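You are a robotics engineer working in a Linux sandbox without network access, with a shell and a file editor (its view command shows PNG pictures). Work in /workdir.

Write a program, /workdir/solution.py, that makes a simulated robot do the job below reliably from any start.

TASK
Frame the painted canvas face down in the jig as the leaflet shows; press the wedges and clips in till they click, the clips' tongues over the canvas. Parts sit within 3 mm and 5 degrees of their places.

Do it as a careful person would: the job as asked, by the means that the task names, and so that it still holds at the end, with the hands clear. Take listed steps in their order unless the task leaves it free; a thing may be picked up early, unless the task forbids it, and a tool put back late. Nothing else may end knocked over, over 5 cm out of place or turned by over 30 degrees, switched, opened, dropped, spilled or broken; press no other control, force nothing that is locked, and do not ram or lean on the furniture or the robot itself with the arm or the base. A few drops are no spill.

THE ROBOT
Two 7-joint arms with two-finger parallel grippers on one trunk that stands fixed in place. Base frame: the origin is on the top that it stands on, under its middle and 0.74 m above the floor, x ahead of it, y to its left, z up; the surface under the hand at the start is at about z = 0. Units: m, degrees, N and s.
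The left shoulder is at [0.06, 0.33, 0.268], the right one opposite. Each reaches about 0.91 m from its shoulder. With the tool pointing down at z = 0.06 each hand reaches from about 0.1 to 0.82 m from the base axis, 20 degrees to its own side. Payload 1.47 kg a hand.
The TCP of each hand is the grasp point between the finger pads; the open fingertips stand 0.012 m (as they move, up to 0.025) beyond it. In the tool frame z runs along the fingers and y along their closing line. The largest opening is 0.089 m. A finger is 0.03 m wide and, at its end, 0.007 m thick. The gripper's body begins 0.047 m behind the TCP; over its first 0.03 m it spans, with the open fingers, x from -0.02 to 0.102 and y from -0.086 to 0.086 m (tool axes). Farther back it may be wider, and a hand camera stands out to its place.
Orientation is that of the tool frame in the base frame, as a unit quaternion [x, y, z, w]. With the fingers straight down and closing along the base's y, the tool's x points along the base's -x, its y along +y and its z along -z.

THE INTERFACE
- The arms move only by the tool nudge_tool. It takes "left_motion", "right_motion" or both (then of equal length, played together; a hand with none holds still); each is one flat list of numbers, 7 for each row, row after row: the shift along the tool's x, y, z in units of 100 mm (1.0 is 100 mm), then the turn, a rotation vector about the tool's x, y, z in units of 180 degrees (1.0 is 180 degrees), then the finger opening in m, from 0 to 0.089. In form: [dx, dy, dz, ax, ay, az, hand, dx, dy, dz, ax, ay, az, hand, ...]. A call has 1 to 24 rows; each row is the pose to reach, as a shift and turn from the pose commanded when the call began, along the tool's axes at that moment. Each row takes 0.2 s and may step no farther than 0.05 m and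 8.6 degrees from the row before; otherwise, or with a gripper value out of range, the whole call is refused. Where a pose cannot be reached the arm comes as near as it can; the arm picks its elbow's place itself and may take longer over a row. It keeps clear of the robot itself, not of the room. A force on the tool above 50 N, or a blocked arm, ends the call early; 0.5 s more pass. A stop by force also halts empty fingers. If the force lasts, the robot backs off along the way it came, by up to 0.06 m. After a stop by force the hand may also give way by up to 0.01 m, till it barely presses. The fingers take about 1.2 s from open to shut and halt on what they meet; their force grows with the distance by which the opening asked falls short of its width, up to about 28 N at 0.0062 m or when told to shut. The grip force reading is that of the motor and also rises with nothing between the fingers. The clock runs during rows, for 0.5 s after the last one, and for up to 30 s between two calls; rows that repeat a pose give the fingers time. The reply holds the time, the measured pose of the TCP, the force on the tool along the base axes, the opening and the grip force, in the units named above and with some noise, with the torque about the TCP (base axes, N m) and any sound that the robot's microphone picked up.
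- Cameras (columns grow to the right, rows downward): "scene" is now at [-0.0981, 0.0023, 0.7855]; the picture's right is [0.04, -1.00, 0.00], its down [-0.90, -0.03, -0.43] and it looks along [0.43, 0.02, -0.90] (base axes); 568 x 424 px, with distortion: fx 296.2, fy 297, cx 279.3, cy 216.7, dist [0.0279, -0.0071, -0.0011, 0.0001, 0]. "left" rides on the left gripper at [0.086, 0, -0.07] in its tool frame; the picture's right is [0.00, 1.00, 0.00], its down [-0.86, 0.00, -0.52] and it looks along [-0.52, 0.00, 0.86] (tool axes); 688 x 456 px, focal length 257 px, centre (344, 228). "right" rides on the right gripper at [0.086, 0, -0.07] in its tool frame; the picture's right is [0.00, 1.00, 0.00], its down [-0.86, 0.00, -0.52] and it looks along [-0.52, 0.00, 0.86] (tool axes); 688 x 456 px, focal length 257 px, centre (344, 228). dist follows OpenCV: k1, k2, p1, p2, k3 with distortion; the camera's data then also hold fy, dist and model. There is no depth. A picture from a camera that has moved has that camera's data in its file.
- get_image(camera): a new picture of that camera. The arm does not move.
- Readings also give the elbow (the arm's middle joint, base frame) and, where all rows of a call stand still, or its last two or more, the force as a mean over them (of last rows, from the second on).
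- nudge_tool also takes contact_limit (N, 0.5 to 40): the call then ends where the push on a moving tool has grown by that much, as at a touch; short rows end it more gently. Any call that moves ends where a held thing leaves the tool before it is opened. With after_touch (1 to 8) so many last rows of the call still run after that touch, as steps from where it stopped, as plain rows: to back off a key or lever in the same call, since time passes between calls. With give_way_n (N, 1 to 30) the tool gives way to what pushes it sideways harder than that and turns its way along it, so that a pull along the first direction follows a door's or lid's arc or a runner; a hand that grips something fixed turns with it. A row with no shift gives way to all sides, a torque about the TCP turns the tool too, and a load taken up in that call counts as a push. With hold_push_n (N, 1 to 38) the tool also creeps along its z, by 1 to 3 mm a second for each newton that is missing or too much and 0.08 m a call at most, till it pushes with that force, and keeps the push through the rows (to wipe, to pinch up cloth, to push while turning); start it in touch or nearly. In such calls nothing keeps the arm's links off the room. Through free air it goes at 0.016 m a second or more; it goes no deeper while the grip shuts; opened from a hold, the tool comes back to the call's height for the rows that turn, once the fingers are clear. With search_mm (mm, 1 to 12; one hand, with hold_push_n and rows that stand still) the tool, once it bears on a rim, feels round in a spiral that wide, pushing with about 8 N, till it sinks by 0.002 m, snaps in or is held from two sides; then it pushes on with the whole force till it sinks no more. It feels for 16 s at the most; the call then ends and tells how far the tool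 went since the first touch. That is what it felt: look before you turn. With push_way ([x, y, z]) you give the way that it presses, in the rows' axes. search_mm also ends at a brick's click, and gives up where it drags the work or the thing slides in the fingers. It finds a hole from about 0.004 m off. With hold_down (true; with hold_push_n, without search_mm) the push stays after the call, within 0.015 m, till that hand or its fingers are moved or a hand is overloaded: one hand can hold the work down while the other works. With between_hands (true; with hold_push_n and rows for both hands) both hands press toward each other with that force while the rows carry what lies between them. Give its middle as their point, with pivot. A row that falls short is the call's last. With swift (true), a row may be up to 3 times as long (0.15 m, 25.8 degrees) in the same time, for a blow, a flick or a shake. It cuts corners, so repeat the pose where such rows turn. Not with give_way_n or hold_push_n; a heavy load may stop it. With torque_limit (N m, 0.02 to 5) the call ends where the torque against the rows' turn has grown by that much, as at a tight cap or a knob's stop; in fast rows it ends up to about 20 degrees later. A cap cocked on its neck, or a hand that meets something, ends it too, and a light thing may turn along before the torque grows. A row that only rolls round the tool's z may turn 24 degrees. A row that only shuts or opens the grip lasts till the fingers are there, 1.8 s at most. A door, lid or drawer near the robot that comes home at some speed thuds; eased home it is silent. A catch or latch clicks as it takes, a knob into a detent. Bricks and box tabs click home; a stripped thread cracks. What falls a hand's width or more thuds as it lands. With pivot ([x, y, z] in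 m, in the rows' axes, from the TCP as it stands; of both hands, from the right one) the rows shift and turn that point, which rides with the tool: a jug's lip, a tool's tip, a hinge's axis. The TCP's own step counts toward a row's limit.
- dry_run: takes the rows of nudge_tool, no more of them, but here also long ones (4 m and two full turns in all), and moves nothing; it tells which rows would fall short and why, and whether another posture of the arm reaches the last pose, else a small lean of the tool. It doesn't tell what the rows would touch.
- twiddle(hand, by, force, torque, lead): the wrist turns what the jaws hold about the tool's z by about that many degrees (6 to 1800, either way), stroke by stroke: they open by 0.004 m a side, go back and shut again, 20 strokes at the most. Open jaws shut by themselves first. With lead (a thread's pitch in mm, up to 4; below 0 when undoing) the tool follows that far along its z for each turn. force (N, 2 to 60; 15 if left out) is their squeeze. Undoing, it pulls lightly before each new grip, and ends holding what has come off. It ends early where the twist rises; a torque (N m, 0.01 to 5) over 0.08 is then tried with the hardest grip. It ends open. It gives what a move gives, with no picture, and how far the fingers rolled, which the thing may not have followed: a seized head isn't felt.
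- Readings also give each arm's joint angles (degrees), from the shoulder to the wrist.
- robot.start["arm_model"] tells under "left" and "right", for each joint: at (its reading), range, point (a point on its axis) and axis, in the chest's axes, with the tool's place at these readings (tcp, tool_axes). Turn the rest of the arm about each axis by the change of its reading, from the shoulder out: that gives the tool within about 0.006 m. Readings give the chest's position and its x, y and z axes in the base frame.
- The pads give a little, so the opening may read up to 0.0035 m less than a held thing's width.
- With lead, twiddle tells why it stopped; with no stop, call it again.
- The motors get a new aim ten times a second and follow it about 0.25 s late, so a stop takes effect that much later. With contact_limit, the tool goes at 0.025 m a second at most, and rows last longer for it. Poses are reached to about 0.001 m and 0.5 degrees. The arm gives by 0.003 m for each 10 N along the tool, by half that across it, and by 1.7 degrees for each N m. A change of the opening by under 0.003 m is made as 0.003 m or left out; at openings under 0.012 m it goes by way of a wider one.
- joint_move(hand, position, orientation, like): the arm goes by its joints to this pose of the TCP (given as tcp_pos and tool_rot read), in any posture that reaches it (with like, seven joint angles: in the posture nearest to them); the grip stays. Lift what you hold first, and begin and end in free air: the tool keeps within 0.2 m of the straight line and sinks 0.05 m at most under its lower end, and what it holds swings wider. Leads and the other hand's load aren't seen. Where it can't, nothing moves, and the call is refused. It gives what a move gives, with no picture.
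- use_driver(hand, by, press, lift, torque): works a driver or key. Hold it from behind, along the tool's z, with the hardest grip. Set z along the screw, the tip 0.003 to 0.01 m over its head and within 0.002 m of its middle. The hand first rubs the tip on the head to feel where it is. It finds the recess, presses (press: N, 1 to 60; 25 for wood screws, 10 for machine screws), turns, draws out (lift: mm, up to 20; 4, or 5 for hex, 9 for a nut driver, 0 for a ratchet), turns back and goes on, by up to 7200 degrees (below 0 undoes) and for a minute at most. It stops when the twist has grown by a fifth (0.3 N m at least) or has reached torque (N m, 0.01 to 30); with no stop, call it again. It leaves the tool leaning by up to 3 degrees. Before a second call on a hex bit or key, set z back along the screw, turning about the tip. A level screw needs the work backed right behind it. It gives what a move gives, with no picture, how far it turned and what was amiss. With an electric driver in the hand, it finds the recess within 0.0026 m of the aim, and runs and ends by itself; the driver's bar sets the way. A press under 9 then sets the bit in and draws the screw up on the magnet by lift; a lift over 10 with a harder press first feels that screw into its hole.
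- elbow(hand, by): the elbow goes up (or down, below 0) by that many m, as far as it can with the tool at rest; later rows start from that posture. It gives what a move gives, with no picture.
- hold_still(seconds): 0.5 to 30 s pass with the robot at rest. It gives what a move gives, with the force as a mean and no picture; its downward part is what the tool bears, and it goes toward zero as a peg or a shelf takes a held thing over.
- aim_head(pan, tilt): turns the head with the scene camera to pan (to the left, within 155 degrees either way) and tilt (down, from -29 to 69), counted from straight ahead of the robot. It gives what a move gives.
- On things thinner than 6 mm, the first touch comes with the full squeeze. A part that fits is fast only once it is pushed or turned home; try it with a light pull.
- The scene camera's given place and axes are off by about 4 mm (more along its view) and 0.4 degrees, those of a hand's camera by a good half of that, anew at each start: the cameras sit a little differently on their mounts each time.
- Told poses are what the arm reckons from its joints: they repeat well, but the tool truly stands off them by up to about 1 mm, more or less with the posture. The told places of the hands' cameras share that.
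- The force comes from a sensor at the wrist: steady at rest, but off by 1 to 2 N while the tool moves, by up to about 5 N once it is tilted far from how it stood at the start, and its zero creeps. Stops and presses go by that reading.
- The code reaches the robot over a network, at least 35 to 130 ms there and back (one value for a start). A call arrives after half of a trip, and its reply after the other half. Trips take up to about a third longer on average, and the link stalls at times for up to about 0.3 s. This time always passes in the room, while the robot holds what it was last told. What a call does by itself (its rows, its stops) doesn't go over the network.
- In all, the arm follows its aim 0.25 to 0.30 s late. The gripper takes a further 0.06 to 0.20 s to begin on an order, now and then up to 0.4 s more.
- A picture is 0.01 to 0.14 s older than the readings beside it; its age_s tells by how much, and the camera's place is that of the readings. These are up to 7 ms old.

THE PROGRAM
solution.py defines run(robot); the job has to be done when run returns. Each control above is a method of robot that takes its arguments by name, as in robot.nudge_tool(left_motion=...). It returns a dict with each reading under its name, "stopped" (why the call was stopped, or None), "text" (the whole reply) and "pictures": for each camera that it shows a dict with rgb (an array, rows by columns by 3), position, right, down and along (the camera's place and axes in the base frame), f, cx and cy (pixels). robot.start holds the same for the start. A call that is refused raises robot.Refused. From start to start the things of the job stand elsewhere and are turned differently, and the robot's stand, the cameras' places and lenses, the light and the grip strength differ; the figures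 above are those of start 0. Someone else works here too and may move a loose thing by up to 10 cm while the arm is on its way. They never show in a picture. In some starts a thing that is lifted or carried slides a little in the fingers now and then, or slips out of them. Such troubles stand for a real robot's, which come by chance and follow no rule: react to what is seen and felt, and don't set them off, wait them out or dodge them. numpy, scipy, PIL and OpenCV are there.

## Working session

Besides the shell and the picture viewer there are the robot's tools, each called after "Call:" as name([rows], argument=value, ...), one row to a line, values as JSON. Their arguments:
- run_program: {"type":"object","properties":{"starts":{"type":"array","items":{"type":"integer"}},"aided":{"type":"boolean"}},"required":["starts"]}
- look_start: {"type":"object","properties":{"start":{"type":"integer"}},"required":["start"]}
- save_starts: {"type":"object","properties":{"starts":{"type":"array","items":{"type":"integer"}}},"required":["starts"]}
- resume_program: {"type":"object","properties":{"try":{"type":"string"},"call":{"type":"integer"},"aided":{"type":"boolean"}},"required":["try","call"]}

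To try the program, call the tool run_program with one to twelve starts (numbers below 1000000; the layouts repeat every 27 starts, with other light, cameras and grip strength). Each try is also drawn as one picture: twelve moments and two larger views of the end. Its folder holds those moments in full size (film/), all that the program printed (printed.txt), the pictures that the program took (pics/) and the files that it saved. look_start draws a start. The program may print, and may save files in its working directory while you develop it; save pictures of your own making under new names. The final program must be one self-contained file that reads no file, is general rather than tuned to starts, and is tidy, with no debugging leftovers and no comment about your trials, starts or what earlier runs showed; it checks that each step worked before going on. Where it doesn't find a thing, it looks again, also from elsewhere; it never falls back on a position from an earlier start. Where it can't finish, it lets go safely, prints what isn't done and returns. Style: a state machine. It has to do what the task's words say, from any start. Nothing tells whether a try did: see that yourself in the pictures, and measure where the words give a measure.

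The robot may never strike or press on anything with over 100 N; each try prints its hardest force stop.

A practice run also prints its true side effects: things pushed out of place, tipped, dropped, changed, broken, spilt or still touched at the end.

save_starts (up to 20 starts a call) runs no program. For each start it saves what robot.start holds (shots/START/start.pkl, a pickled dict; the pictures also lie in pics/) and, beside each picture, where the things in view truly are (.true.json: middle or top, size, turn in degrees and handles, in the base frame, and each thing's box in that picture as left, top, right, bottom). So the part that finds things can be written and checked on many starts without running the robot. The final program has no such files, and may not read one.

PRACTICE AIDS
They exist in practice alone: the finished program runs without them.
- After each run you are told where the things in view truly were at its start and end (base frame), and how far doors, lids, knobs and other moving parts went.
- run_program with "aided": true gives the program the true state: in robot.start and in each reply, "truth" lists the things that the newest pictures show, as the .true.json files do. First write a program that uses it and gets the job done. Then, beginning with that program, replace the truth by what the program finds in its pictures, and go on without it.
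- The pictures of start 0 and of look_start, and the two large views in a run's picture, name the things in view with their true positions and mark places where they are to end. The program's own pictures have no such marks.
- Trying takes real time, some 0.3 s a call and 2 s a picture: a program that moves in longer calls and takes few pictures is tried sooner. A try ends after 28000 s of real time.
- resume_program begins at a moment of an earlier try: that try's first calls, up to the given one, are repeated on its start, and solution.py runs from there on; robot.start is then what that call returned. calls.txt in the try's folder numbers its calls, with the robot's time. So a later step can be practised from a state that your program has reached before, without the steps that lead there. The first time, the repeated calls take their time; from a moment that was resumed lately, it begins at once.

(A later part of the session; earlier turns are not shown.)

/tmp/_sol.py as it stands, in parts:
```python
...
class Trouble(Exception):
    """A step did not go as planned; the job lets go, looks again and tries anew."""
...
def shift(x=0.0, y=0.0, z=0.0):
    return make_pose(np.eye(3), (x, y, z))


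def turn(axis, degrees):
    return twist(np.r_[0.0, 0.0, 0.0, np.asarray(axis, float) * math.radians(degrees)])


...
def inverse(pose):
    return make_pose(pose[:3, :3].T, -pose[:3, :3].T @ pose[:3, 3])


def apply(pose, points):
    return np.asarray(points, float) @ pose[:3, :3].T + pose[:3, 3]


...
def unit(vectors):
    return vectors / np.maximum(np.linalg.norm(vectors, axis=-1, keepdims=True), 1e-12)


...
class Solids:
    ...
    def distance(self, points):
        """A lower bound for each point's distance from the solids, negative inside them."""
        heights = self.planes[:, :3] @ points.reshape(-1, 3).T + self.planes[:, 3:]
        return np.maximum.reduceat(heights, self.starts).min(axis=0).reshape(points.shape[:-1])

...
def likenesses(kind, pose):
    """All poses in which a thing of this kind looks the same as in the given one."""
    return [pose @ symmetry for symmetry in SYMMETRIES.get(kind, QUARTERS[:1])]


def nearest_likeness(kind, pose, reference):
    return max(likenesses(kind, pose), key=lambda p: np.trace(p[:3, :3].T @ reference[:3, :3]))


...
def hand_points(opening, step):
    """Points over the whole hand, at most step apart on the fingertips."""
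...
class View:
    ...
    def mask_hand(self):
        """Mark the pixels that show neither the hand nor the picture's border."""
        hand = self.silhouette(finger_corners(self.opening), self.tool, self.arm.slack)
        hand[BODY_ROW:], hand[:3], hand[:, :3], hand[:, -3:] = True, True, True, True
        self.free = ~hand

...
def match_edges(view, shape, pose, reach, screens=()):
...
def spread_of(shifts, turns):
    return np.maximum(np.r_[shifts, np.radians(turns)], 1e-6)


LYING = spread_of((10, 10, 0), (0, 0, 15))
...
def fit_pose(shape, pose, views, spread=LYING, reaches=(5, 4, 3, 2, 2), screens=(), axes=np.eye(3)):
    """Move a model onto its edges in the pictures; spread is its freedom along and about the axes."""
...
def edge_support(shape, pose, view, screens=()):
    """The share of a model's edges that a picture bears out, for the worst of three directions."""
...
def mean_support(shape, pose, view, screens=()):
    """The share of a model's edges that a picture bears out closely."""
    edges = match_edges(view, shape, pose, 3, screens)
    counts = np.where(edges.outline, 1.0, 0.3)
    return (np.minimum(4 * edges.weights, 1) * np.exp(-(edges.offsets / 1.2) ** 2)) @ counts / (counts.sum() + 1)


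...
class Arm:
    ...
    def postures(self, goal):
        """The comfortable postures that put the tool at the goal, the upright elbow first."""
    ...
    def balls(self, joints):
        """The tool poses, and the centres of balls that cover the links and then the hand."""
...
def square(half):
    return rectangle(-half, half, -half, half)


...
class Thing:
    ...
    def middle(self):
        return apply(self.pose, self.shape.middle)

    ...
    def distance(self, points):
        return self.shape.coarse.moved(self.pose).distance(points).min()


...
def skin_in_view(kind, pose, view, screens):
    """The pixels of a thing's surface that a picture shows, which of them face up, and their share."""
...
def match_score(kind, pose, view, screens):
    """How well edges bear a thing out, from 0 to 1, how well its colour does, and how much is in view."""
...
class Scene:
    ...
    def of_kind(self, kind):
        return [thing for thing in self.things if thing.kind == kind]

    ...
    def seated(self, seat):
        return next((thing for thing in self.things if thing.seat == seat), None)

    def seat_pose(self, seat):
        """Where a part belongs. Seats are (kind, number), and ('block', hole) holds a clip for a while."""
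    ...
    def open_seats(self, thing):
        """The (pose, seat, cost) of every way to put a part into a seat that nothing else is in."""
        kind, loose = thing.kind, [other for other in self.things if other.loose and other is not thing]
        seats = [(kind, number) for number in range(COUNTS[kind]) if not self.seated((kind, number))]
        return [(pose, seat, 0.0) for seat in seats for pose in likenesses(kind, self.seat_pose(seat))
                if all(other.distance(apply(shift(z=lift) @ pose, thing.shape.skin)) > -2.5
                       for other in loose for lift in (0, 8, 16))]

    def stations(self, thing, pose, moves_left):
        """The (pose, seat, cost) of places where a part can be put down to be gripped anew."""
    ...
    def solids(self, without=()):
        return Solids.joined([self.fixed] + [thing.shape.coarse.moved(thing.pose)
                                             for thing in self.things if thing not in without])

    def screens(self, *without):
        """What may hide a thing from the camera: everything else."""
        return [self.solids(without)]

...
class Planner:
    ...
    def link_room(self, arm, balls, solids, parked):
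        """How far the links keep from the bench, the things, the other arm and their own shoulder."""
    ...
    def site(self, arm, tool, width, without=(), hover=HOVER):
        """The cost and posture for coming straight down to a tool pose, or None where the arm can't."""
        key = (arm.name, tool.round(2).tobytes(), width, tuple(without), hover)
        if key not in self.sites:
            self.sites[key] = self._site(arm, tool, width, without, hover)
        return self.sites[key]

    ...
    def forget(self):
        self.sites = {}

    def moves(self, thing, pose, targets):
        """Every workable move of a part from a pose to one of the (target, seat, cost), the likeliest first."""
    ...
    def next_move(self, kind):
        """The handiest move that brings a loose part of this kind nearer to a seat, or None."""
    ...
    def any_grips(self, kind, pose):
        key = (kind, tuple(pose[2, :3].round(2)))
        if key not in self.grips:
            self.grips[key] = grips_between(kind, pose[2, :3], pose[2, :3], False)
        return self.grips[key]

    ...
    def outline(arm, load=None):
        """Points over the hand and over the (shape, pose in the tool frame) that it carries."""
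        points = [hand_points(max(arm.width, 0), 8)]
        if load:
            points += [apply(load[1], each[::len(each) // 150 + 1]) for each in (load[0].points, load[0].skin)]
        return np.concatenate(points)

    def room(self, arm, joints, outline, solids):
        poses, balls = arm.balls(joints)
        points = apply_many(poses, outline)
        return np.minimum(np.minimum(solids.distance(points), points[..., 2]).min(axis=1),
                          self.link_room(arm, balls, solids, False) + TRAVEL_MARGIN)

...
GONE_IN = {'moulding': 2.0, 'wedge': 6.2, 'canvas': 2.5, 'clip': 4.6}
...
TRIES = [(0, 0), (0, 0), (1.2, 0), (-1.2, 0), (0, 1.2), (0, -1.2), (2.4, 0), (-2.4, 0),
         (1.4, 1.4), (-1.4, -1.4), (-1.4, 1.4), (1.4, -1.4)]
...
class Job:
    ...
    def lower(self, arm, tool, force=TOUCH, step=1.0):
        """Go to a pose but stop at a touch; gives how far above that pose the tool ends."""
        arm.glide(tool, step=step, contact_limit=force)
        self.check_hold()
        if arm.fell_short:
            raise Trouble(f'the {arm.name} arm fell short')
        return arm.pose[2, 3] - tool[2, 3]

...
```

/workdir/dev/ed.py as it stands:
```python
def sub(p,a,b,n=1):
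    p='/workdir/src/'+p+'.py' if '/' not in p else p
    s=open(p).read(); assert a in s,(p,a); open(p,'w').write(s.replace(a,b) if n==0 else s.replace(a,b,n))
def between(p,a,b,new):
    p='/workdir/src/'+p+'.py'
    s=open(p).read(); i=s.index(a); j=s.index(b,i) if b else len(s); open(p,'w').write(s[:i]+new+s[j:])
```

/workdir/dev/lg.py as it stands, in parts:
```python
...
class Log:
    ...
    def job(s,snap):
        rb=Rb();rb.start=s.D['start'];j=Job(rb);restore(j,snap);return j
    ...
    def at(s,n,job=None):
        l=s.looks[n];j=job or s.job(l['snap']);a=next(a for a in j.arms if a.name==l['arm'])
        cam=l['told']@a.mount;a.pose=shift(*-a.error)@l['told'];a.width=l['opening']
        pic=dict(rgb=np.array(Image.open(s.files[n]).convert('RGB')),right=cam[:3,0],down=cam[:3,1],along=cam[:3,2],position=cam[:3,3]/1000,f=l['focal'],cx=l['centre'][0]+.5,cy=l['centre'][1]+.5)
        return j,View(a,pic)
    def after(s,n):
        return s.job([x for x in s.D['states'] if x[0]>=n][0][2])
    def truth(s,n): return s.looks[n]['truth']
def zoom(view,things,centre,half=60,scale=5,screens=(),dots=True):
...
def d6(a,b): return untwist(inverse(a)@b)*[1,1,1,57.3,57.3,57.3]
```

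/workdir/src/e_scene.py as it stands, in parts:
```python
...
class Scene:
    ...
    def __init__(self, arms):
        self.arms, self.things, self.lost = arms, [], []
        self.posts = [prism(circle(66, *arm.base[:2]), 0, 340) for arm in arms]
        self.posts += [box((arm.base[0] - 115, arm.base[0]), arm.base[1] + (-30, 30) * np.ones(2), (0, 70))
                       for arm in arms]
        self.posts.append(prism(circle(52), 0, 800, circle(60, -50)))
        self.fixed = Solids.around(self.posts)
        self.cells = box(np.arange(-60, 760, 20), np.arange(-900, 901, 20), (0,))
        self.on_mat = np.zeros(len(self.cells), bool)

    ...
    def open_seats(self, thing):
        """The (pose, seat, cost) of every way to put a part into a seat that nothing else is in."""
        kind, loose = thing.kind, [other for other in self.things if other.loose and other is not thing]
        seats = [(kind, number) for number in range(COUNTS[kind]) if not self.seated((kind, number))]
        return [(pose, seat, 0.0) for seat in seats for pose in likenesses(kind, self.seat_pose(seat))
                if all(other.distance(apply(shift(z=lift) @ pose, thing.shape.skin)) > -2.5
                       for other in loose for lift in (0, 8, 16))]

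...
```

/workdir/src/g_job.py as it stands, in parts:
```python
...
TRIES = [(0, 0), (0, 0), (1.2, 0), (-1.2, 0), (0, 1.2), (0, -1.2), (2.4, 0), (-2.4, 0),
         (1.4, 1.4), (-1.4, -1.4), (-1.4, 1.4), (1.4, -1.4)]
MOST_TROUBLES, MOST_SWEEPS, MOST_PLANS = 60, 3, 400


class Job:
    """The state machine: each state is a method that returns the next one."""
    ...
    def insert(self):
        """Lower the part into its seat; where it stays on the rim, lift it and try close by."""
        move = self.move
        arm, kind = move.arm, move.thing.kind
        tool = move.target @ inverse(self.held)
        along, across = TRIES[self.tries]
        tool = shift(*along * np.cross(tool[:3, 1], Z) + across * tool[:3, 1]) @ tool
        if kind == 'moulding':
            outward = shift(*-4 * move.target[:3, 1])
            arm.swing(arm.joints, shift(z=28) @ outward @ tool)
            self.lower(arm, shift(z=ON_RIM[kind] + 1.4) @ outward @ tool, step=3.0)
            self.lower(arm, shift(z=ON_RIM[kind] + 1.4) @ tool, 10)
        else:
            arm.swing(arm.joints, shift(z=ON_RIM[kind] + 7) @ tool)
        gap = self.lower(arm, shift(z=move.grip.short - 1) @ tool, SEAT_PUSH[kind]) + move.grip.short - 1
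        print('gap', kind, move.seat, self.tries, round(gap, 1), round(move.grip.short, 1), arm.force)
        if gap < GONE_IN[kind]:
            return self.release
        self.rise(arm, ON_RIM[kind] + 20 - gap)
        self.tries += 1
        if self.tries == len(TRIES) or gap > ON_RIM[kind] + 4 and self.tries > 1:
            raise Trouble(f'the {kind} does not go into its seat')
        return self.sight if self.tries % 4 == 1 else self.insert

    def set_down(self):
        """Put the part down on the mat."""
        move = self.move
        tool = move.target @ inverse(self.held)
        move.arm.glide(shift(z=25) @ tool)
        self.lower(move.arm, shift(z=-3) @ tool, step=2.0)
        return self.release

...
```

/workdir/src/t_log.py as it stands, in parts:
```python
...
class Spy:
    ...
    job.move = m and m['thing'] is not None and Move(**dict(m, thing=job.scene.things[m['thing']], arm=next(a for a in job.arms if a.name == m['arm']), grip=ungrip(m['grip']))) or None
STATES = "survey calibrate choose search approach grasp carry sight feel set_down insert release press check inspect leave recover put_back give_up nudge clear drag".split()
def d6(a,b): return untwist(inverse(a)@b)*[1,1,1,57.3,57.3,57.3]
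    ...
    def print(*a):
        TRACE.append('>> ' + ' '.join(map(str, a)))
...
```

View /workdir/pics/m1.png

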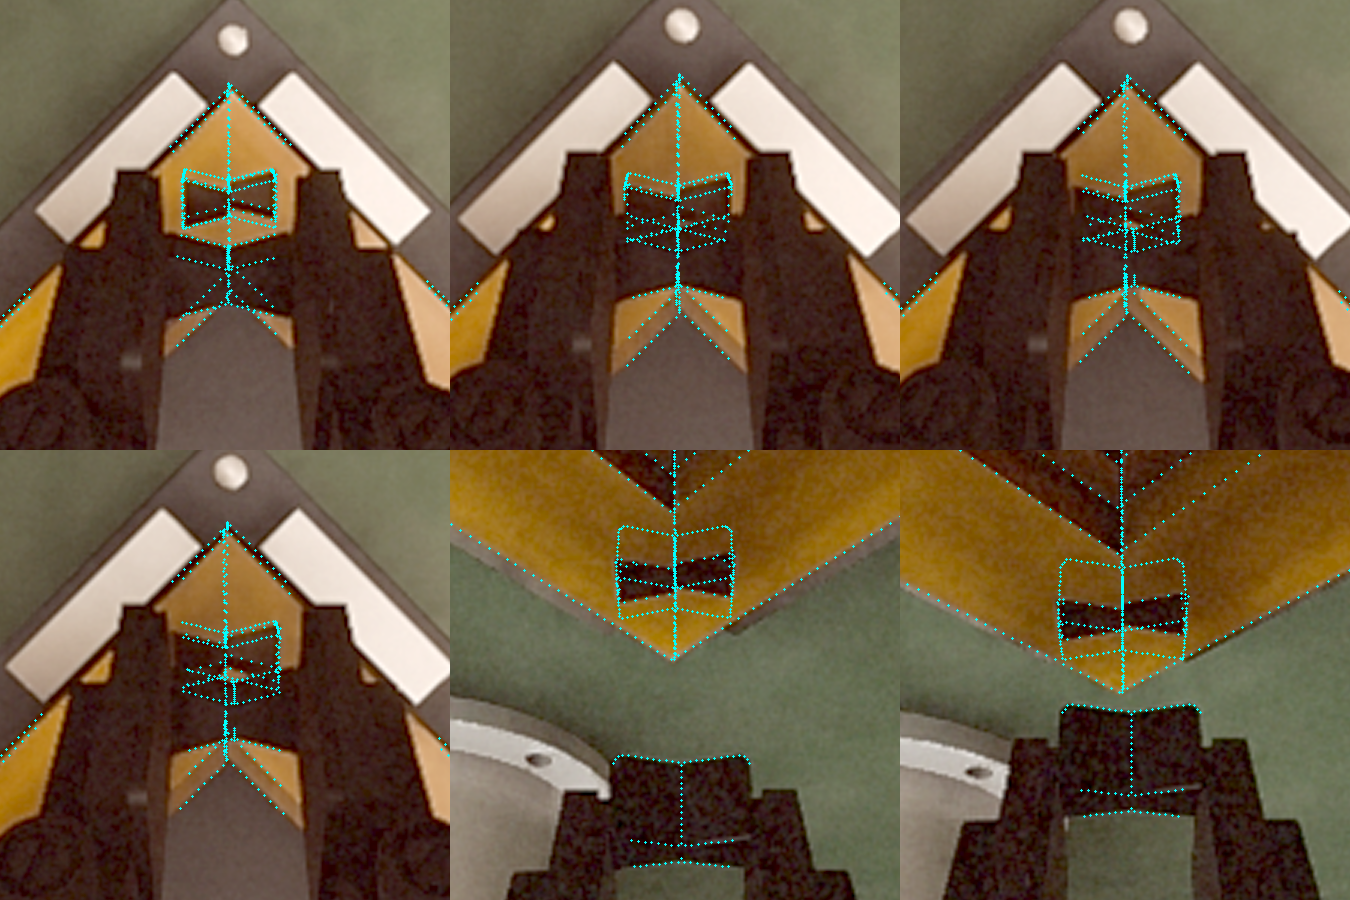

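```bash
cd /workdir/dev; awk '/== sight @246/,/== approach @338/' /workdir/runs/027_start15/trace.txt | grep -v '^==\|^>>' | grep 'cont=8\|look\|cont=2\|REF' | cut -c1-110 | head -32; python3 - <<'P'
from lg import *
L=Log('027_start15')
for n in (247,254,270,286,319,326):
    l=L.looks[n];tr=[t for t in L.truth(n) if t['name']=='corner wedge' and t['centre'][2]>.033][0]
    print(n,l['told'][:3,3],np.array(tr['centre'])*1000-l['told'][:3,3],tr)
print([(np.array(t['centre'])*1000,t['yaw']) for t in L.truth(247) if 'mold' in t['name']])
P
```

```text
247 look right
249 t440 nudge r cont=2.0 p[ 213.4 -282.6   63.4] F[-0.3  0.2  0.6] w22.0 TOUCH 
252 t445 nudge r cont=8.0 p[ 218.7 -288.    63.1] F[-0.3  0.2  0.6] w22.0 TOUCH 
254 look right
256 t452 nudge r cont=2.0 p[ 213.3 -282.9   63.2] F[0.  0.2 0.1] w22.0 TOUCH 
259 t456 nudge r cont=8.0 p[ 218.5 -287.9   63.1] F[-0.5  0.3  1.1] w22.0 TOUCH 
262 t461 nudge r cont=8.0 p[ 219.  -287.    63.2] F[-0.5  0.5  1. ] w22.0 TOUCH 
265 t466 nudge r cont=8.0 p[ 217.8 -288.8   63.2] F[-0.2  0.1  1.4] w22.0 TOUCH 
268 t471 nudge r cont=8.0 p[ 217.8 -287.1   63.3] F[-0.3  0.2  0.9] w22.0 TOUCH 
270 look right
272 t477 nudge r cont=2.0 p[ 213.6 -282.6   63.1] F[-0.3  0.4  0.9] w22.0 TOUCH 
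275 t481 nudge r cont=8.0 p[ 219.3 -288.6   63.2] F[-0.4  0.   0.6] w22.0 TOUCH 
278 t486 nudge r cont=8.0 p[ 219.9 -286.    63.2] F[-0.3  0.3  1.2] w22.0 TOUCH 
281 t491 nudge r cont=8.0 p[ 216.7 -289.5   63.2] F[-0.3  0.4  0.6] w22.0 TOUCH 
284 t495 nudge r cont=8.0 p[ 218.1 -286.1   63.4] F[0.1 0.  0.6] w22.0 TOUCH 
286 look right
288 t501 nudge r cont=2.0 p[ 214.1 -282.6   63. ] F[-0.5  0.7  0.4] w22.0 TOUCH 
291 t506 nudge r cont=8.0 p[ 218.9 -290.    63.2] F[-0.1  0.3  0.8] w22.0 TOUCH 
294 t511 nudge r cont=8.0 p[ 216.4 -287.9   63.3] F[-0.4  0.4  1. ] w22.0 TOUCH 
297 t515 nudge r cont=8.0 p[ 220.8 -288.4   63.2] F[-0.3  0.6  0.6] w22.0 TOUCH 
302 look right
307 look right
313 look left
319 look left
321 t554 nudge l cont=2.0 p[ 223.2 -293.4   64.2] F[ 0.1 -0.7  0.4] w22.0 TOUCH 
324 t560 nudge l cont=8.0 p[ 218.7 -289.4   64.3] F[-0.1  0.4  1. ] w22.0 TOUCH 
326 look left
328 t566 nudge l cont=2.0 p[ 222.8 -293.9   64.5] F[0.2 0.2 0.5] w22.0 TOUCH 
331 t571 nudge l cont=8.0 p[ 218.9 -287.8   58.2] F[-0.2  0.5  0.2] w22.0  
336 t582 nudge l cont=2.0 p[ 209.1 -292.2   62.7] F[-0.4 -0.1  0.4] w0.0 TOUCH 
247 [ 219.1 -288.7  106.8] [ -2.1  -1.3 -26.8] {'name': 'corner wedge', 'centre': [0.217, -0.29, 0.08], 'size': [0.024, 0.024, 0.015], 'yaw': -90.0, 'tilt': 0, 'foot_top_z': [0.072, 0.088]}
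254 [ 218.3 -288.    83.4] [ -2.3  -2.  -26.4] {'name': 'corner wedge', 'centre': [0.216, -0.29, 0.057], 'size': [0.024, 0.024, 0.015], 'yaw': -90.0, 'tilt': 0, 'foot_top_z': [0.049, 0.064]}
270 [ 217.  -286.5   82.6] [ -2.   -2.5 -26.6] {'name': 'corner wedge', 'centre': [0.215, -0.289, 0.056], 'size': [0.024, 0.024, 0.015], 'yaw': -90.0, 'tilt': 0, 'foot_top_z': [0.048, 0.064]}
286 [ 218.2 -285.7   82.6] [ -2.2  -2.3 -26.6] {'name': 'corner wedge', 'centre': [0.216, -0.288, 0.056], 'size': [0.024, 0.024, 0.015], 'yaw': -90.0, 'tilt': 0, 'foot_top_z': [0.048, 0.064]}
319 [ 218.8 -288.4  107. ] [ -1.8  -2.6 -28. ] {'name': 'corner wedge', 'centre': [0.217, -0.291, 0.079], 'size': [0.024, 0.024, 0.015], 'yaw': -90.0, 'tilt': 0, 'foot_top_z': [0.072, 0.087]}
326 [ 218.8 -289.1   84.6] [ -1.8  -1.9 -27.6] {'name': 'corner wedge', 'centre': [0.217, -0.291, 0.057], 'size': [0.024, 0.024, 0.015], 'yaw': -90.0, 'tilt': 0, 'foot_top_z': [0.049, 0.064]}
[(array([ 305., -112.,   21.]), -179.0), (array([ 306., -289.,   21.]), 0.0), (array([ 394., -200.,   21.]), 90.0), (array([ 216., -202.,   21.]), -90.0)]
```

```bash
cd /workdir/dev; cat > t36.py <<'P'
from lg import *
np.set_printoptions(precision=1,suppress=True,linewidth=190)
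L=Log('027_start15');ims=[];last=None
for n in L.looks:
    if 100<n<345:
        tr=str(sorted((round(t['centre'][0]*1000),round(t['centre'][1]*1000),round(t['centre'][2]*1000),t['yaw'],t['tilt']) for t in L.truth(n) if ('mold' in t['name'] or 'wedge' in t['name']) and .015<t['centre'][2]<.033))
        if tr!=last and tr.count('(')>3: print(n,tr)
        last=tr
for n in (247,319):
    k=L.after(n);j,v=L.at(n,k)
    print([d6(k.scene.seat_pose(t.seat),t.pose)[[0,1,5]] for t in sorted(k.scene.of_kind('moulding'),key=lambda t:t.seat)])
    ims.append(zoom(v,[],Thing('wedge',k.move.target).middle,45,6,dots=False))
cv2.imwrite('/workdir/pics/m1.png',np.hstack(ims))
P
python3 t36.py
```

```text
136 [(216, -201, 21, -90.0, 0), (304, -111, 21, -180.0, 0), (306, -289, 21, 0.0, 0), (394, -199, 21, 90.0, 0)]
168 [(216, -201, 21, -90.0, 0), (305, -111, 21, -180.0, 0), (306, -289, 21, 0.0, 0), (394, -200, 21, 90.0, 0), (394, -111, 27, 91.0, 0)]
192 [(216, -202, 21, -90.0, 0), (216, -113, 27, -179.0, 0), (305, -113, 21, -179.0, 0), (306, -289, 21, 0.0, 0), (394, -200, 21, 90.0, 0), (394, -111, 27, 91.0, 0)]
222 [(216, -202, 21, -90.0, 0), (216, -113, 27, -179.0, 0), (305, -112, 21, -179.0, 0), (306, -289, 21, 0.0, 0), (394, -200, 21, 90.0, 0), (394, -111, 27, 91.0, 0), (395, -289, 27, 1.0, 0)]
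254 [(216, -202, 21, -90.0, 0), (216, -113, 27, -179.0, 0), (305, -112, 21, -179.0, 0), (306, -289, 21, 0.0, 0), (394, -200, 21, 90.0, 0), (394, -111, 27, 91.0, 0), (395, -289, 27, 0.0, 0)]
343 [(216, -112, 27, -180.0, 0), (217, -289, 27, -90.0, 0), (217, -200, 21, -90.0, 0), (305, -112, 21, -180.0, 0), (306, -289, 21, 0.0, 0), (394, -200, 21, 90.0, 0), (394, -111, 27, 90.0, 0), (395, -289, 27, 0.0, 0)]
[array([1.4, 0.8, 0.5]), array([ 0.5,  0.1, -0. ]), array([1.1, 1. , 0.6]), array([ 1.2,  0. , -0. ])]
[array([1.9, 0.7, 0.1]), array([ 0.5,  0.1, -0. ]), array([1.1, 1. , 0.6]), array([ 0.6,  1. , -0.1])]
```

View /workdir/pics/m1.png

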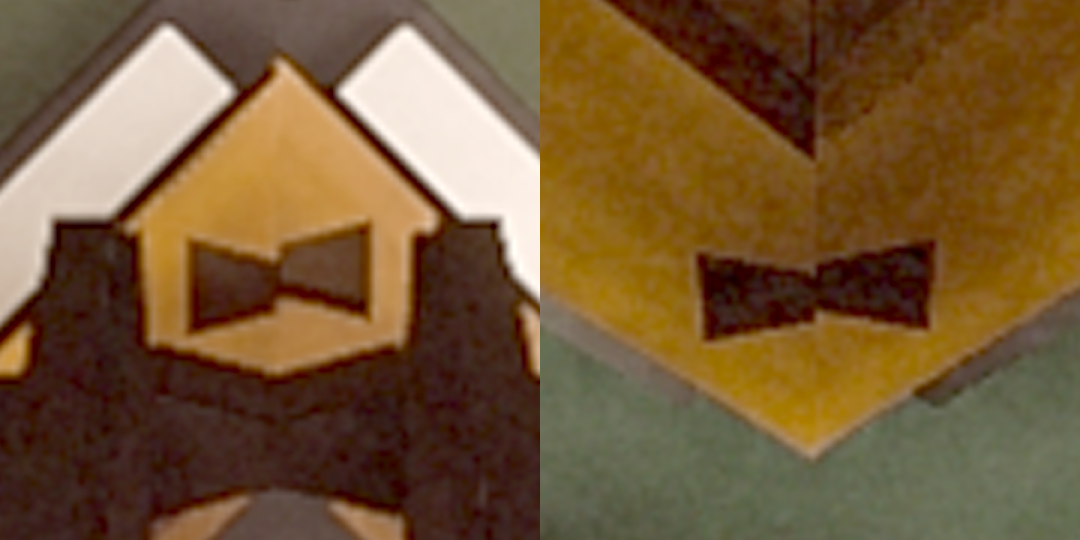

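```bash
cd /workdir/dev; cat > t37.py <<'P'
from lg import *
import multiprocessing as mp
np.set_printoptions(precision=1,suppress=True,linewidth=190)
FREE=spread_of((3,1.5,0),(0,0,1))
def one(r):
    L=Log(r);out=r[4:]
    for n,l in L.looks.items():
        if l['state'] not in('check','sight'): continue
        k=L.after(n);m=l['snap']['move']
        if not m or not m['seat'] or (m['seat'][0],l['state']) not in(('moulding','check'),('wedge','sight')): continue
        j,v=L.at(n,k);sc=k.scene;v.mask_hand();s=[]
        for q in range(4):
            t=sc.seated(('moulding',q))
            if not t: s.append('  - ');continue
            p=fit_pose(t.shape,t.pose,[v],FREE,(5,4,3,2,2),sc.screens(t))
            s.append('%4.1f'%d6(sc.seat_pose(t.seat),p)[0])
        out+=' |%s%d %s'%(m['seat'][0][0],m['seat'][1],' '.join(s))
        if out.count('|')%5==4: out+='\n      '
    return out
if __name__=='__main__':
    for o in mp.Pool(2).imap(one,sys.argv[1:]): print(o)
P
python3 t37.py 027_start1 027_start15 027_start19 027_start9 027_start4 024_start13 024_start16;  awk '/== sight/,/== check/' /workdir/runs/027_start15/trace.txt | head -52 | grep -v '^==' | cut -c1-120 | tail -26
```

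```text
start1 |m2   -    -  -0.3   -  |m0 -0.4   -  -0.8   -  |m1  0.0  0.0  0.6   -  |m3 -0.2  0.5  0.2 -0.2
       |w1 -1.0  0.2  0.6 -0.1 |w2  0.0  1.0 -0.6  0.2 |w2 -0.6  0.8 -0.2  0.2 |w0 -0.9  1.1 -0.4  0.5 |w3  0.8  1.1 -0.3  0.7
       |w3 -0.3  1.1 -0.3 -0.4
start15 |m2   -    -   0.1   -  |m1   -  -0.1  1.0   -  |m0  0.4  0.9  0.4   -  |m3  0.9  0.3  0.8 -0.2
       |w1  1.2 -0.2  0.7  0.6 |w1  1.1  0.0  0.6  0.4 |w2  0.7 -0.1  0.9  0.4 |w0  0.9  0.6  0.9  1.6 |w0  0.5  0.5  1.5  1.3
       |w3  1.5  0.5  1.1  1.2 |w3  1.3  0.5  1.1  1.0 |w3  1.4  0.5  1.1  0.8 |w3  1.5  0.5  1.1  0.8 |w3  2.0  0.5  1.1  0.6
       |w3  2.0  0.5  1.1  0.5
start19 |m2   -    -   0.2   -  |m0  0.2   -   0.3   -  |m1  0.2  0.0 -0.6   -  |m3  0.4 -0.5 -0.2  0.3
       |w2 -0.9 -1.2 -0.2  0.2 |w0 -0.4 -0.8 -0.7 -0.8 |w0 -0.4 -0.8 -0.6  0.4 |w3 -0.2 -0.8 -0.6 -0.3 |w1  0.3  0.1  0.8 -0.3
      
start9 |m2   -    -  -0.1   -  |m0 -0.1   -  -0.4   -  |m1  0.0  0.4  0.2   -  |m3 -1.3  0.4 -0.4  0.0
       |w1 -0.6  0.5 -0.3 -0.5 |w2  0.4  0.1 -1.2 -0.8 |w3  0.8 -0.1 -1.1 -0.9 |w0  0.1  0.7 -2.1  0.2 |w0  0.7  0.4 -1.2  0.6
      
start4 |m2   -    -   0.1   -  |m1   -  -0.7  0.3   -  |m0  0.1  0.4  0.2   -  |m3  1.7  0.0  1.3  0.4
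       |w0  0.9  0.1  1.2  1.9 |w1 -0.4 -1.1  0.7 -0.3 |w2 -0.2 -0.5 -0.6  1.0
start13 |m0 -0.2   -    -    -  |m2  0.3   -   0.3   -  |m3 -0.4   -  -0.7 -0.7 |m1 -0.6 -0.5 -1.5 -1.5
       |w0 -0.5 -0.4 -1.9 -1.5 |w1 -0.4 -0.8 -0.5 -1.3 |w1  0.7 -0.9 -0.6 -1.4 |w3 -0.1 -1.3 -0.2 -1.3 |w3 -0.2 -1.2 -0.2 -0.8
       |w2 -0.2 -1.0 -0.3  0.1
start16 |m0 -0.1   -    -    -  |m1 -0.1 -0.3   -    -  |m3 -0.4 -0.5   -   0.3 |m2 -0.0  0.2 -0.7  0.1
       |w1  0.5  0.0  0.1  0.2 |w0 -0.3  0.4 -1.1 -0.6 |w3  1.0  0.2  0.0 -0.9 |w2  0.8  0.2  0.2  1.0
77 t131 nudge r cont=3.0 p[ 401.3 -199.1   53.8] F[-0.4  0.4 -0.4] w29.9  
78 t132 nudge r cont=10 p[ 397.7 -198.8   53.4] F[-0.2  0.3 -0.6] w29.9  
79 t135 nudge r cont=6.0 p[ 397.4 -199.5   45.1] F[0.  0.1 1.1] w29.9  
>> gap moulding ('moulding', 1) 0 -0.3 0.0 [0.  0.1 1.1]
80 t136 nudge r  p[ 397.5 -199.6   44. ] F[-0.3  0.2  0.4] w39.6  
81 t138 nudge r  p[ 397.5 -199.3   92.7] F[-0.2  0.  -0.1] w39.6  
94 look left
>> held moulding [ 0.42 -0.    0.32 -0.   -0.43  0.  ] 0.71 err [0.   0.   0.44]
95 t163 joint l  p[ 306.  -296.7   74. ] F[-0.3 -0.2 -0.5] w29.9  
96 t165 nudge l cont=3.0 p[ 305.6 -295.8   53.7] F[ 0.1  0.  -0.7] w29.9  
97 t166 nudge l cont=10 p[ 305.7 -292.4   53.5] F[ 0.3  0.2 -0.3] w29.9  
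98 t169 nudge l cont=6.0 p[ 306.1 -292.2   46. ] F[0.  0.7 2.7] w29.9  
>> gap moulding ('moulding', 0) 0 0.7 0.0 [0.  0.7 2.7]
99 t170 nudge l  p[ 305.9 -292.1   44.3] F[0.2 0.  0. ] w39.6  
100 t172 nudge l  p[ 305.7 -291.8   92.8] F[-0.3 -0.3 -0.3] w39.6  
124 look right
>> held moulding [-0.38  0.   -0.64  0.    0.04  0.  ] 0.82 err [ 0.33  0.36 -0.06]
125 joint_move REFUSED it found no way there; nothing moved
126 t206 joint r  p[ 213.5 -217.4   96.1] F[-0.2  0.2 -0.4] w29.9  
127 joint_move REFUSED it found no way there; nothing moved
128 t207 joint r  p[ 213.6 -217.4   96.1] F[-0.4  0.2 -0.8] w29.9  
129 joint_move REFUSED it found no way there; nothing moved
130 t209 nudge r cont=10.0 p[ 208.7 -218.2   76.8] F[-0.5  0.2 -0.3] w29.9  
131 t211 nudge r cont=3.0 p[ 209.1 -217.8   57.5] F[-0.5  0.2 -0.3] w29.9  
132 t212 nudge r cont=10 p[ 212.5 -217.9   57.2] F[-0.4  0.2 -0.3] w29.9  
133 t215 nudge r cont=6.0 p[ 213.1 -217.5   48.4] F[-0.4  0.   0.5] w29.9  
```

```bash
cd /workdir/dev; python3 - <<'P'
from ed import *
sub('g_job','''(1.4, 1.4), (-1.4, -1.4), (-1.4, 1.4), (1.4, -1.4)]
''','''(1.4, 1.4), (-1.4, -1.4), (-1.4, 1.4), (1.4, -1.4)]
# The same for a wedge, along and across the mitre: a pocket whose halves are offset leaves little room.
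WEDGE_TRIES = [(0, 0), (0, 0), (0.6, 0), (-0.6, 0), (1.2, 0), (-1.2, 0), (0.3, 1.3), (-0.3, -1.3),
               (0.3, -1.3), (-0.3, 1.3), (1.9, 0), (-1.9, 0)]
''')
sub('g_job','''        along, across = TRIES[self.tries]
        tool = shift(*along * np.cross(tool[:3, 1], Z) + across * tool[:3, 1]) @ tool
''','''        tries, axis = (WEDGE_TRIES, move.target[:3, 0]) if kind == 'wedge' else (TRIES, tool[:3, 1])
        along, across = tries[self.tries]
        tool = shift(*along * np.cross(axis, Z) + across * axis) @ tool
''')
sub('g_job','''        if gap < GONE_IN[kind]:
            return self.release
''','''        if gap < GONE_IN[kind]:
            return self.square if kind == 'wedge' else self.release
''')
sub('g_job','''            raise Trouble(f'the {kind} does not go into its seat')
''','''            self.scene.snags.append(move.seat)
            raise Trouble(f'the {kind} does not go into its seat')
''')
sub('g_job','''    def set_down(self):''','''    def square(self):
        """Draw the corner into the jig's stops by its wedge, which lines up the pockets of the other corners."""
        move, scene = self.move, self.scene
        for number in (move.seat[1], (move.seat[1] + 1) % 4):
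            scene.seated(('moulding', number)).pose = scene.seat_pose(('moulding', number))
        move.target = nearest_likeness('wedge', scene.seat_pose(move.seat), move.target)
        outward = unit((move.target[:3, 3] - scene.one('jig').middle) * (1, 1, 0))
        way = (move.target[:3, 3] + 0.8 * outward - move.thing.pose[:3, 3]) * (1, 1, 0)
        self.lower(move.arm, shift(*way) @ move.arm.aim, 4.0, 0.5)
        print('square', way, move.arm.force, move.arm.reply['stopped'])
        return self.release

    def set_down(self):''')
sub('e_scene','''        self.arms, self.things, self.lost = arms, [], []
''','''        self.arms, self.things, self.lost = arms, [], []
        self.snags = []         # the seats that a part would not go into
''')
sub('e_scene',"return [(pose, seat, 0.0) for seat in seats for pose in likenesses(kind, self.seat_pose(seat))\n","return [(pose, seat, 4.0 * self.snags.count(seat))\n                for seat in seats for pose in likenesses(kind, self.seat_pose(seat))\n")
sub('t_log','release press','square release press')
P
cat > t35.py <<'P'
from lg import *
np.set_printoptions(precision=1,suppress=True,linewidth=190)
L=Log('027_start1')
for n in (203,207,209):
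  j=L.after(n);print([(t.kind,t.middle.round(),t.pose[:3,0],t.pose[2,:3],round(t.score,2)) for t in j.scene.things if t.loose and t.kind=='wedge'],len(j.planner.banned))
m=j.planner.next_move('wedge');print(m and m.cost)
j.planner.banned=[];j.planner.forget();m=j.planner.next_move('wedge');print(m and m.cost)
L=Log('027_start19');j=L.job(L.D['states'][-1][2]);pl=j.planner;sc=j.scene
th=[t for t in sc.of_kind('clip') if t.loose][0]
print(th.pose[:3],len(sc.open_seats(th)))
print('any',sum(bool(pl.site(a,th.pose@g.pose,g.width,[th])) for a in sc.arms for g in pl.any_grips('clip',th.pose)))
for ml in (1,2,3):
    st=sc.stations(th,th.pose,ml);ms=list(itertools.islice(pl.moves(th,th.pose,st),40));print(ml,len(st),len(ms),[m.seat for m in ms[:5]])
P=sc.seat_pose(('block',0));
for h in range(0,360,30): print(h,[(m.arm.name[0],round(m.cost,1)) for m in itertools.islice(pl.moves(th,P@turn(Z,h),sc.open_seats(th)),2)],end=';')
print(sc.open_seats(th)[0][0][:3,3])
P
python3 t35.py
```

```text
[('wedge', array([192., 261.,   8.]), array([ 0.8, -0.6,  0. ]), array([ 0., -0.,  1.]), np.float64(0.73)), ('wedge', array([378., 554.,   6.]), array([1. , 0.2, 0. ]), array([ 0.,  1., -0.]), np.float64(0.46))] 0
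[('wedge', array([378., 554.,   6.]), array([1. , 0.2, 0. ]), array([ 0.,  1., -0.]), np.float64(0.46))] 1
[('wedge', array([378., 554.,   6.]), array([1. , 0.2, 0. ]), array([ 0.,  1., -0.]), np.float64(0.46))] 0
None
None
[[ -0.1  -0.   -1.  416.4]
 [  1.   -0.   -0.1 359.2]
 [ -0.   -1.    0.    8. ]] 1
any 0
1 48 0 []
2 208 0 []
3 208 0 []
0 [('l', np.float64(3.8)), ('l', np.float64(3.8))];30 [('l', np.float64(3.8)), ('l', np.float64(3.8))];60 [('l', np.float64(5.4)), ('l', np.float64(5.4))];90 [('l', np.float64(6.3)), ('l', np.float64(6.3))];120 [('l', np.float64(6.6)), ('l', np.float64(6.6))];150 [('l', np.float64(5.0)), ('l', np.float64(5.0))];180 [('l', np.float64(3.7)), ('l', np.float64(3.7))];210 [('l', np.float64(3.8)), ('l', np.float64(3.8))];240 [('l', np.float64(3.9)), ('l', np.float64(3.9))];270 [('l', np.float64(7.2)), ('l', np.float64(7.2))];300 [('r', np.float64(5.3)), ('r', np.float64(5.3))];330 [('l', np.float64(5.5)), ('l', np.float64(5.5))];[ 255.  -141.7   29.2]
```

```bash
cd /workdir/dev; cat > t35.py <<'P'
from lg import *
np.set_printoptions(precision=1,suppress=True,linewidth=190)
L=Log('027_start19');j=L.job(L.D['states'][-1][2]);pl=j.planner;sc=j.scene
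th=[t for t in sc.of_kind('clip') if t.loose][0]
print([(t.kind,t.middle.round(),t.seat) for t in sc.things if np.linalg.norm(t.middle-th.middle)<330])
print(len(pl.any_grips('clip',th.pose)),th.pose[2],[np.degrees(a.home).round() for a in sc.arms])
for g in pl.any_grips('clip',th.pose)[:3]:
    tool=th.pose@g.pose;a=sc.arms[1];low=a.postures(tool)
    pts=apply(tool,hand_points(g.width+9,3.5))
    print(g.width,pts[:,2].min(),len(low),pl.link_room(a,a.balls(low)[1],sc.solids([th]),True),[(t.kind,round(t.distance(pts),1)) for t in sc.things if t.distance(pts)<20])
L=Log('027_start1');ims=[]
ns=[n for n in L.looks if 203<n<234]
j,v=L.at(ns[0]);th=[t for t in j.scene.of_kind('wedge') if t.loose][0]
P=fit_pose(th.shape,th.pose,[v],LYING,(7,7,3,2,2),j.scene.screens(th));print(ns[0],match_score('wedge',P,v,j.scene.screens(th)),d6(th.pose,P))
ims+=[zoom(v,[],th.middle,50,4,dots=False),zoom(v,[Thing('wedge',P)],th.middle,50,4)]
for n in L.looks:
    if any(t['kind']=='wedge' and abs(t['pose'][1,3]-554)<20 for t in L.looks[n]['snap']['things']): break
    prev=n
j,v=L.at(prev,L.after(n));g=[t for t in j.scene.of_kind('wedge') if abs(t.middle[1]-554)<20];print(prev,np.linalg.norm(v.eye-g[0].middle))
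ims+=[zoom(v,[],g[0].middle,25,8,dots=False),zoom(v,g,g[0].middle,25,8)]
cv2.imwrite('/workdir/pics/m1.png',np.hstack(ims))
P
python3 t35.py
```

```text
[('block', array([302., 370.,   7.]), None), ('clip', array([413., 369.,   8.]), None)]
180 [-0. -1.  0.  8.] [array([-50., -20.,   0., 120.,   0.,  80.,  -0.]), array([-50., -20.,   0., 120.,   0.,  80.,  -0.])]
36.0 2.1911943155378175 2 [83.9 83.9] [('block', np.float64(-0.1)), ('clip', np.float64(4.5))]
36.0 2.1911943155378175 5 [83.9 83.9 83.9 83.9 83.9] [('block', np.float64(-0.1)), ('clip', np.float64(4.5))]
36.0 2.1210143387154723 2 [89.4 71.9] [('block', np.float64(-0.7)), ('clip', np.float64(4.5))]
207 (np.float64(0.3060385418532051), np.float64(0.17464338136705118), np.float64(1.0)) [-2.3  1.1  0.  -0.   0.  -0.7]
130 496.5133056310755
```

View /workdir/pics/m1.png

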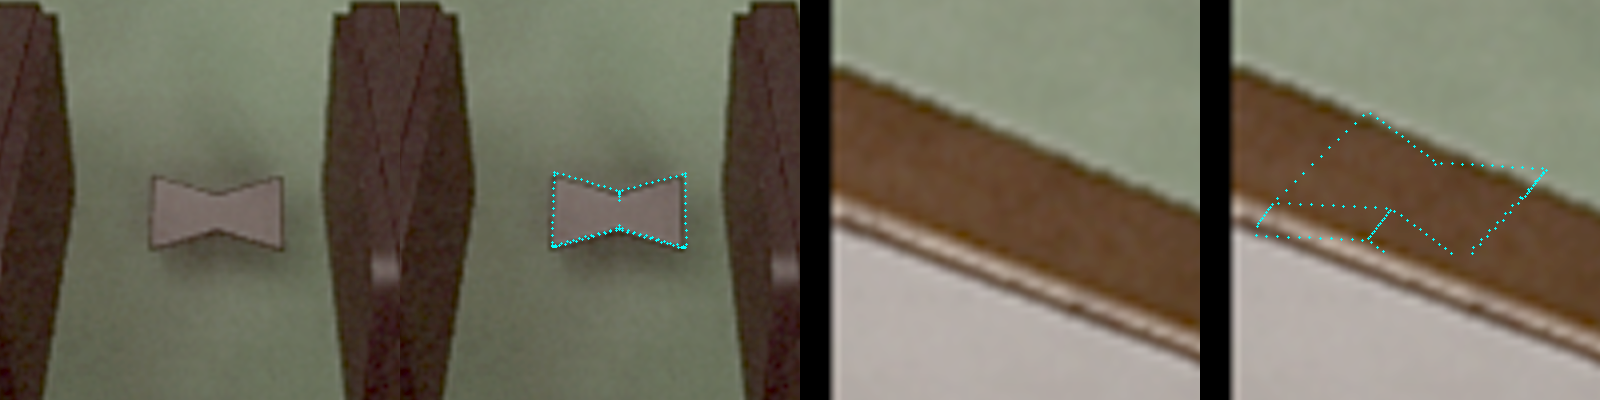

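```bash
cd /workdir/dev; cat > t35.py <<'P'
from lg import *
np.set_printoptions(precision=2,suppress=True,linewidth=190)
L=Log('027_start1');j,v=L.at(207);th=[t for t in j.scene.of_kind('wedge') if t.loose][0]
P=fit_pose(th.shape,th.pose,[v],LYING,(7,7,3,2,2),j.scene.screens(th))
e=match_edges(v,th.shape,P,3)
support = np.minimum(4 * e.weights, 1) * np.exp(-(e.offsets / 1.5) ** 2)
bearing = (unit(e.gains) @ P[:3, :3]) ** 2 * np.where(e.outline, 1.0, 0.3)[:, None]
print(bearing.sum(0),support@bearing/bearing.sum(0),edge_support(th.shape,P,v),mean_support(th.shape,P,v))
z=apply(inverse(P),e.points)[:,2]
for lo,hi in((-1,.1),(.1,2.6),(2.6,2.8),(2.8,14.9),(14.9,16)):
    s=(z>lo)&(z<=hi)
    if s.any(): print(lo,s.sum(),e.outline[s].mean(),support[s].mean(),e.offsets[s][::6],e.weights[s][::6])
px,top,_=skin_in_view('wedge',P,v,[]);print(v.at(v.colours['mat'],px).mean(),len(px),v.grain)
P
python3 t35.py
```

```text
[62.3  71.14  0.16] [0.31 0.58 0.65] 0.3126734439400922 0.4057085560256977
0.1 8 0.5 0.17547444381647093 [-2.2  1.2] [0.03 0.16]
2.6 22 1.0 0.9754594383234347 [ 0.22  0.32 -0.18 -0.14] [1. 1. 1. 1.]
2.8 74 0.6486486486486487 0.06843395802839525 [2.14 2.09 0.3  0.69 0.65 1.23 1.29 2.11 2.05 1.14 1.15 1.19 1.23] [0.01 0.01 0.05 0.06 0.06 0.01 0.01 0.01 0.   0.06 0.05 0.01 0.01]
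14.9 66 0.6666666666666666 0.7382390003054643 [-1.51 -1.59 -0.57 -0.2  -0.07 -0.16  1.25 -0.08  1.57  1.58  0.25] [1. 1. 1. 1. 1. 1. 1. 1. 1. 1. 1.]
0.021219889 84 0.07392057776451111
```

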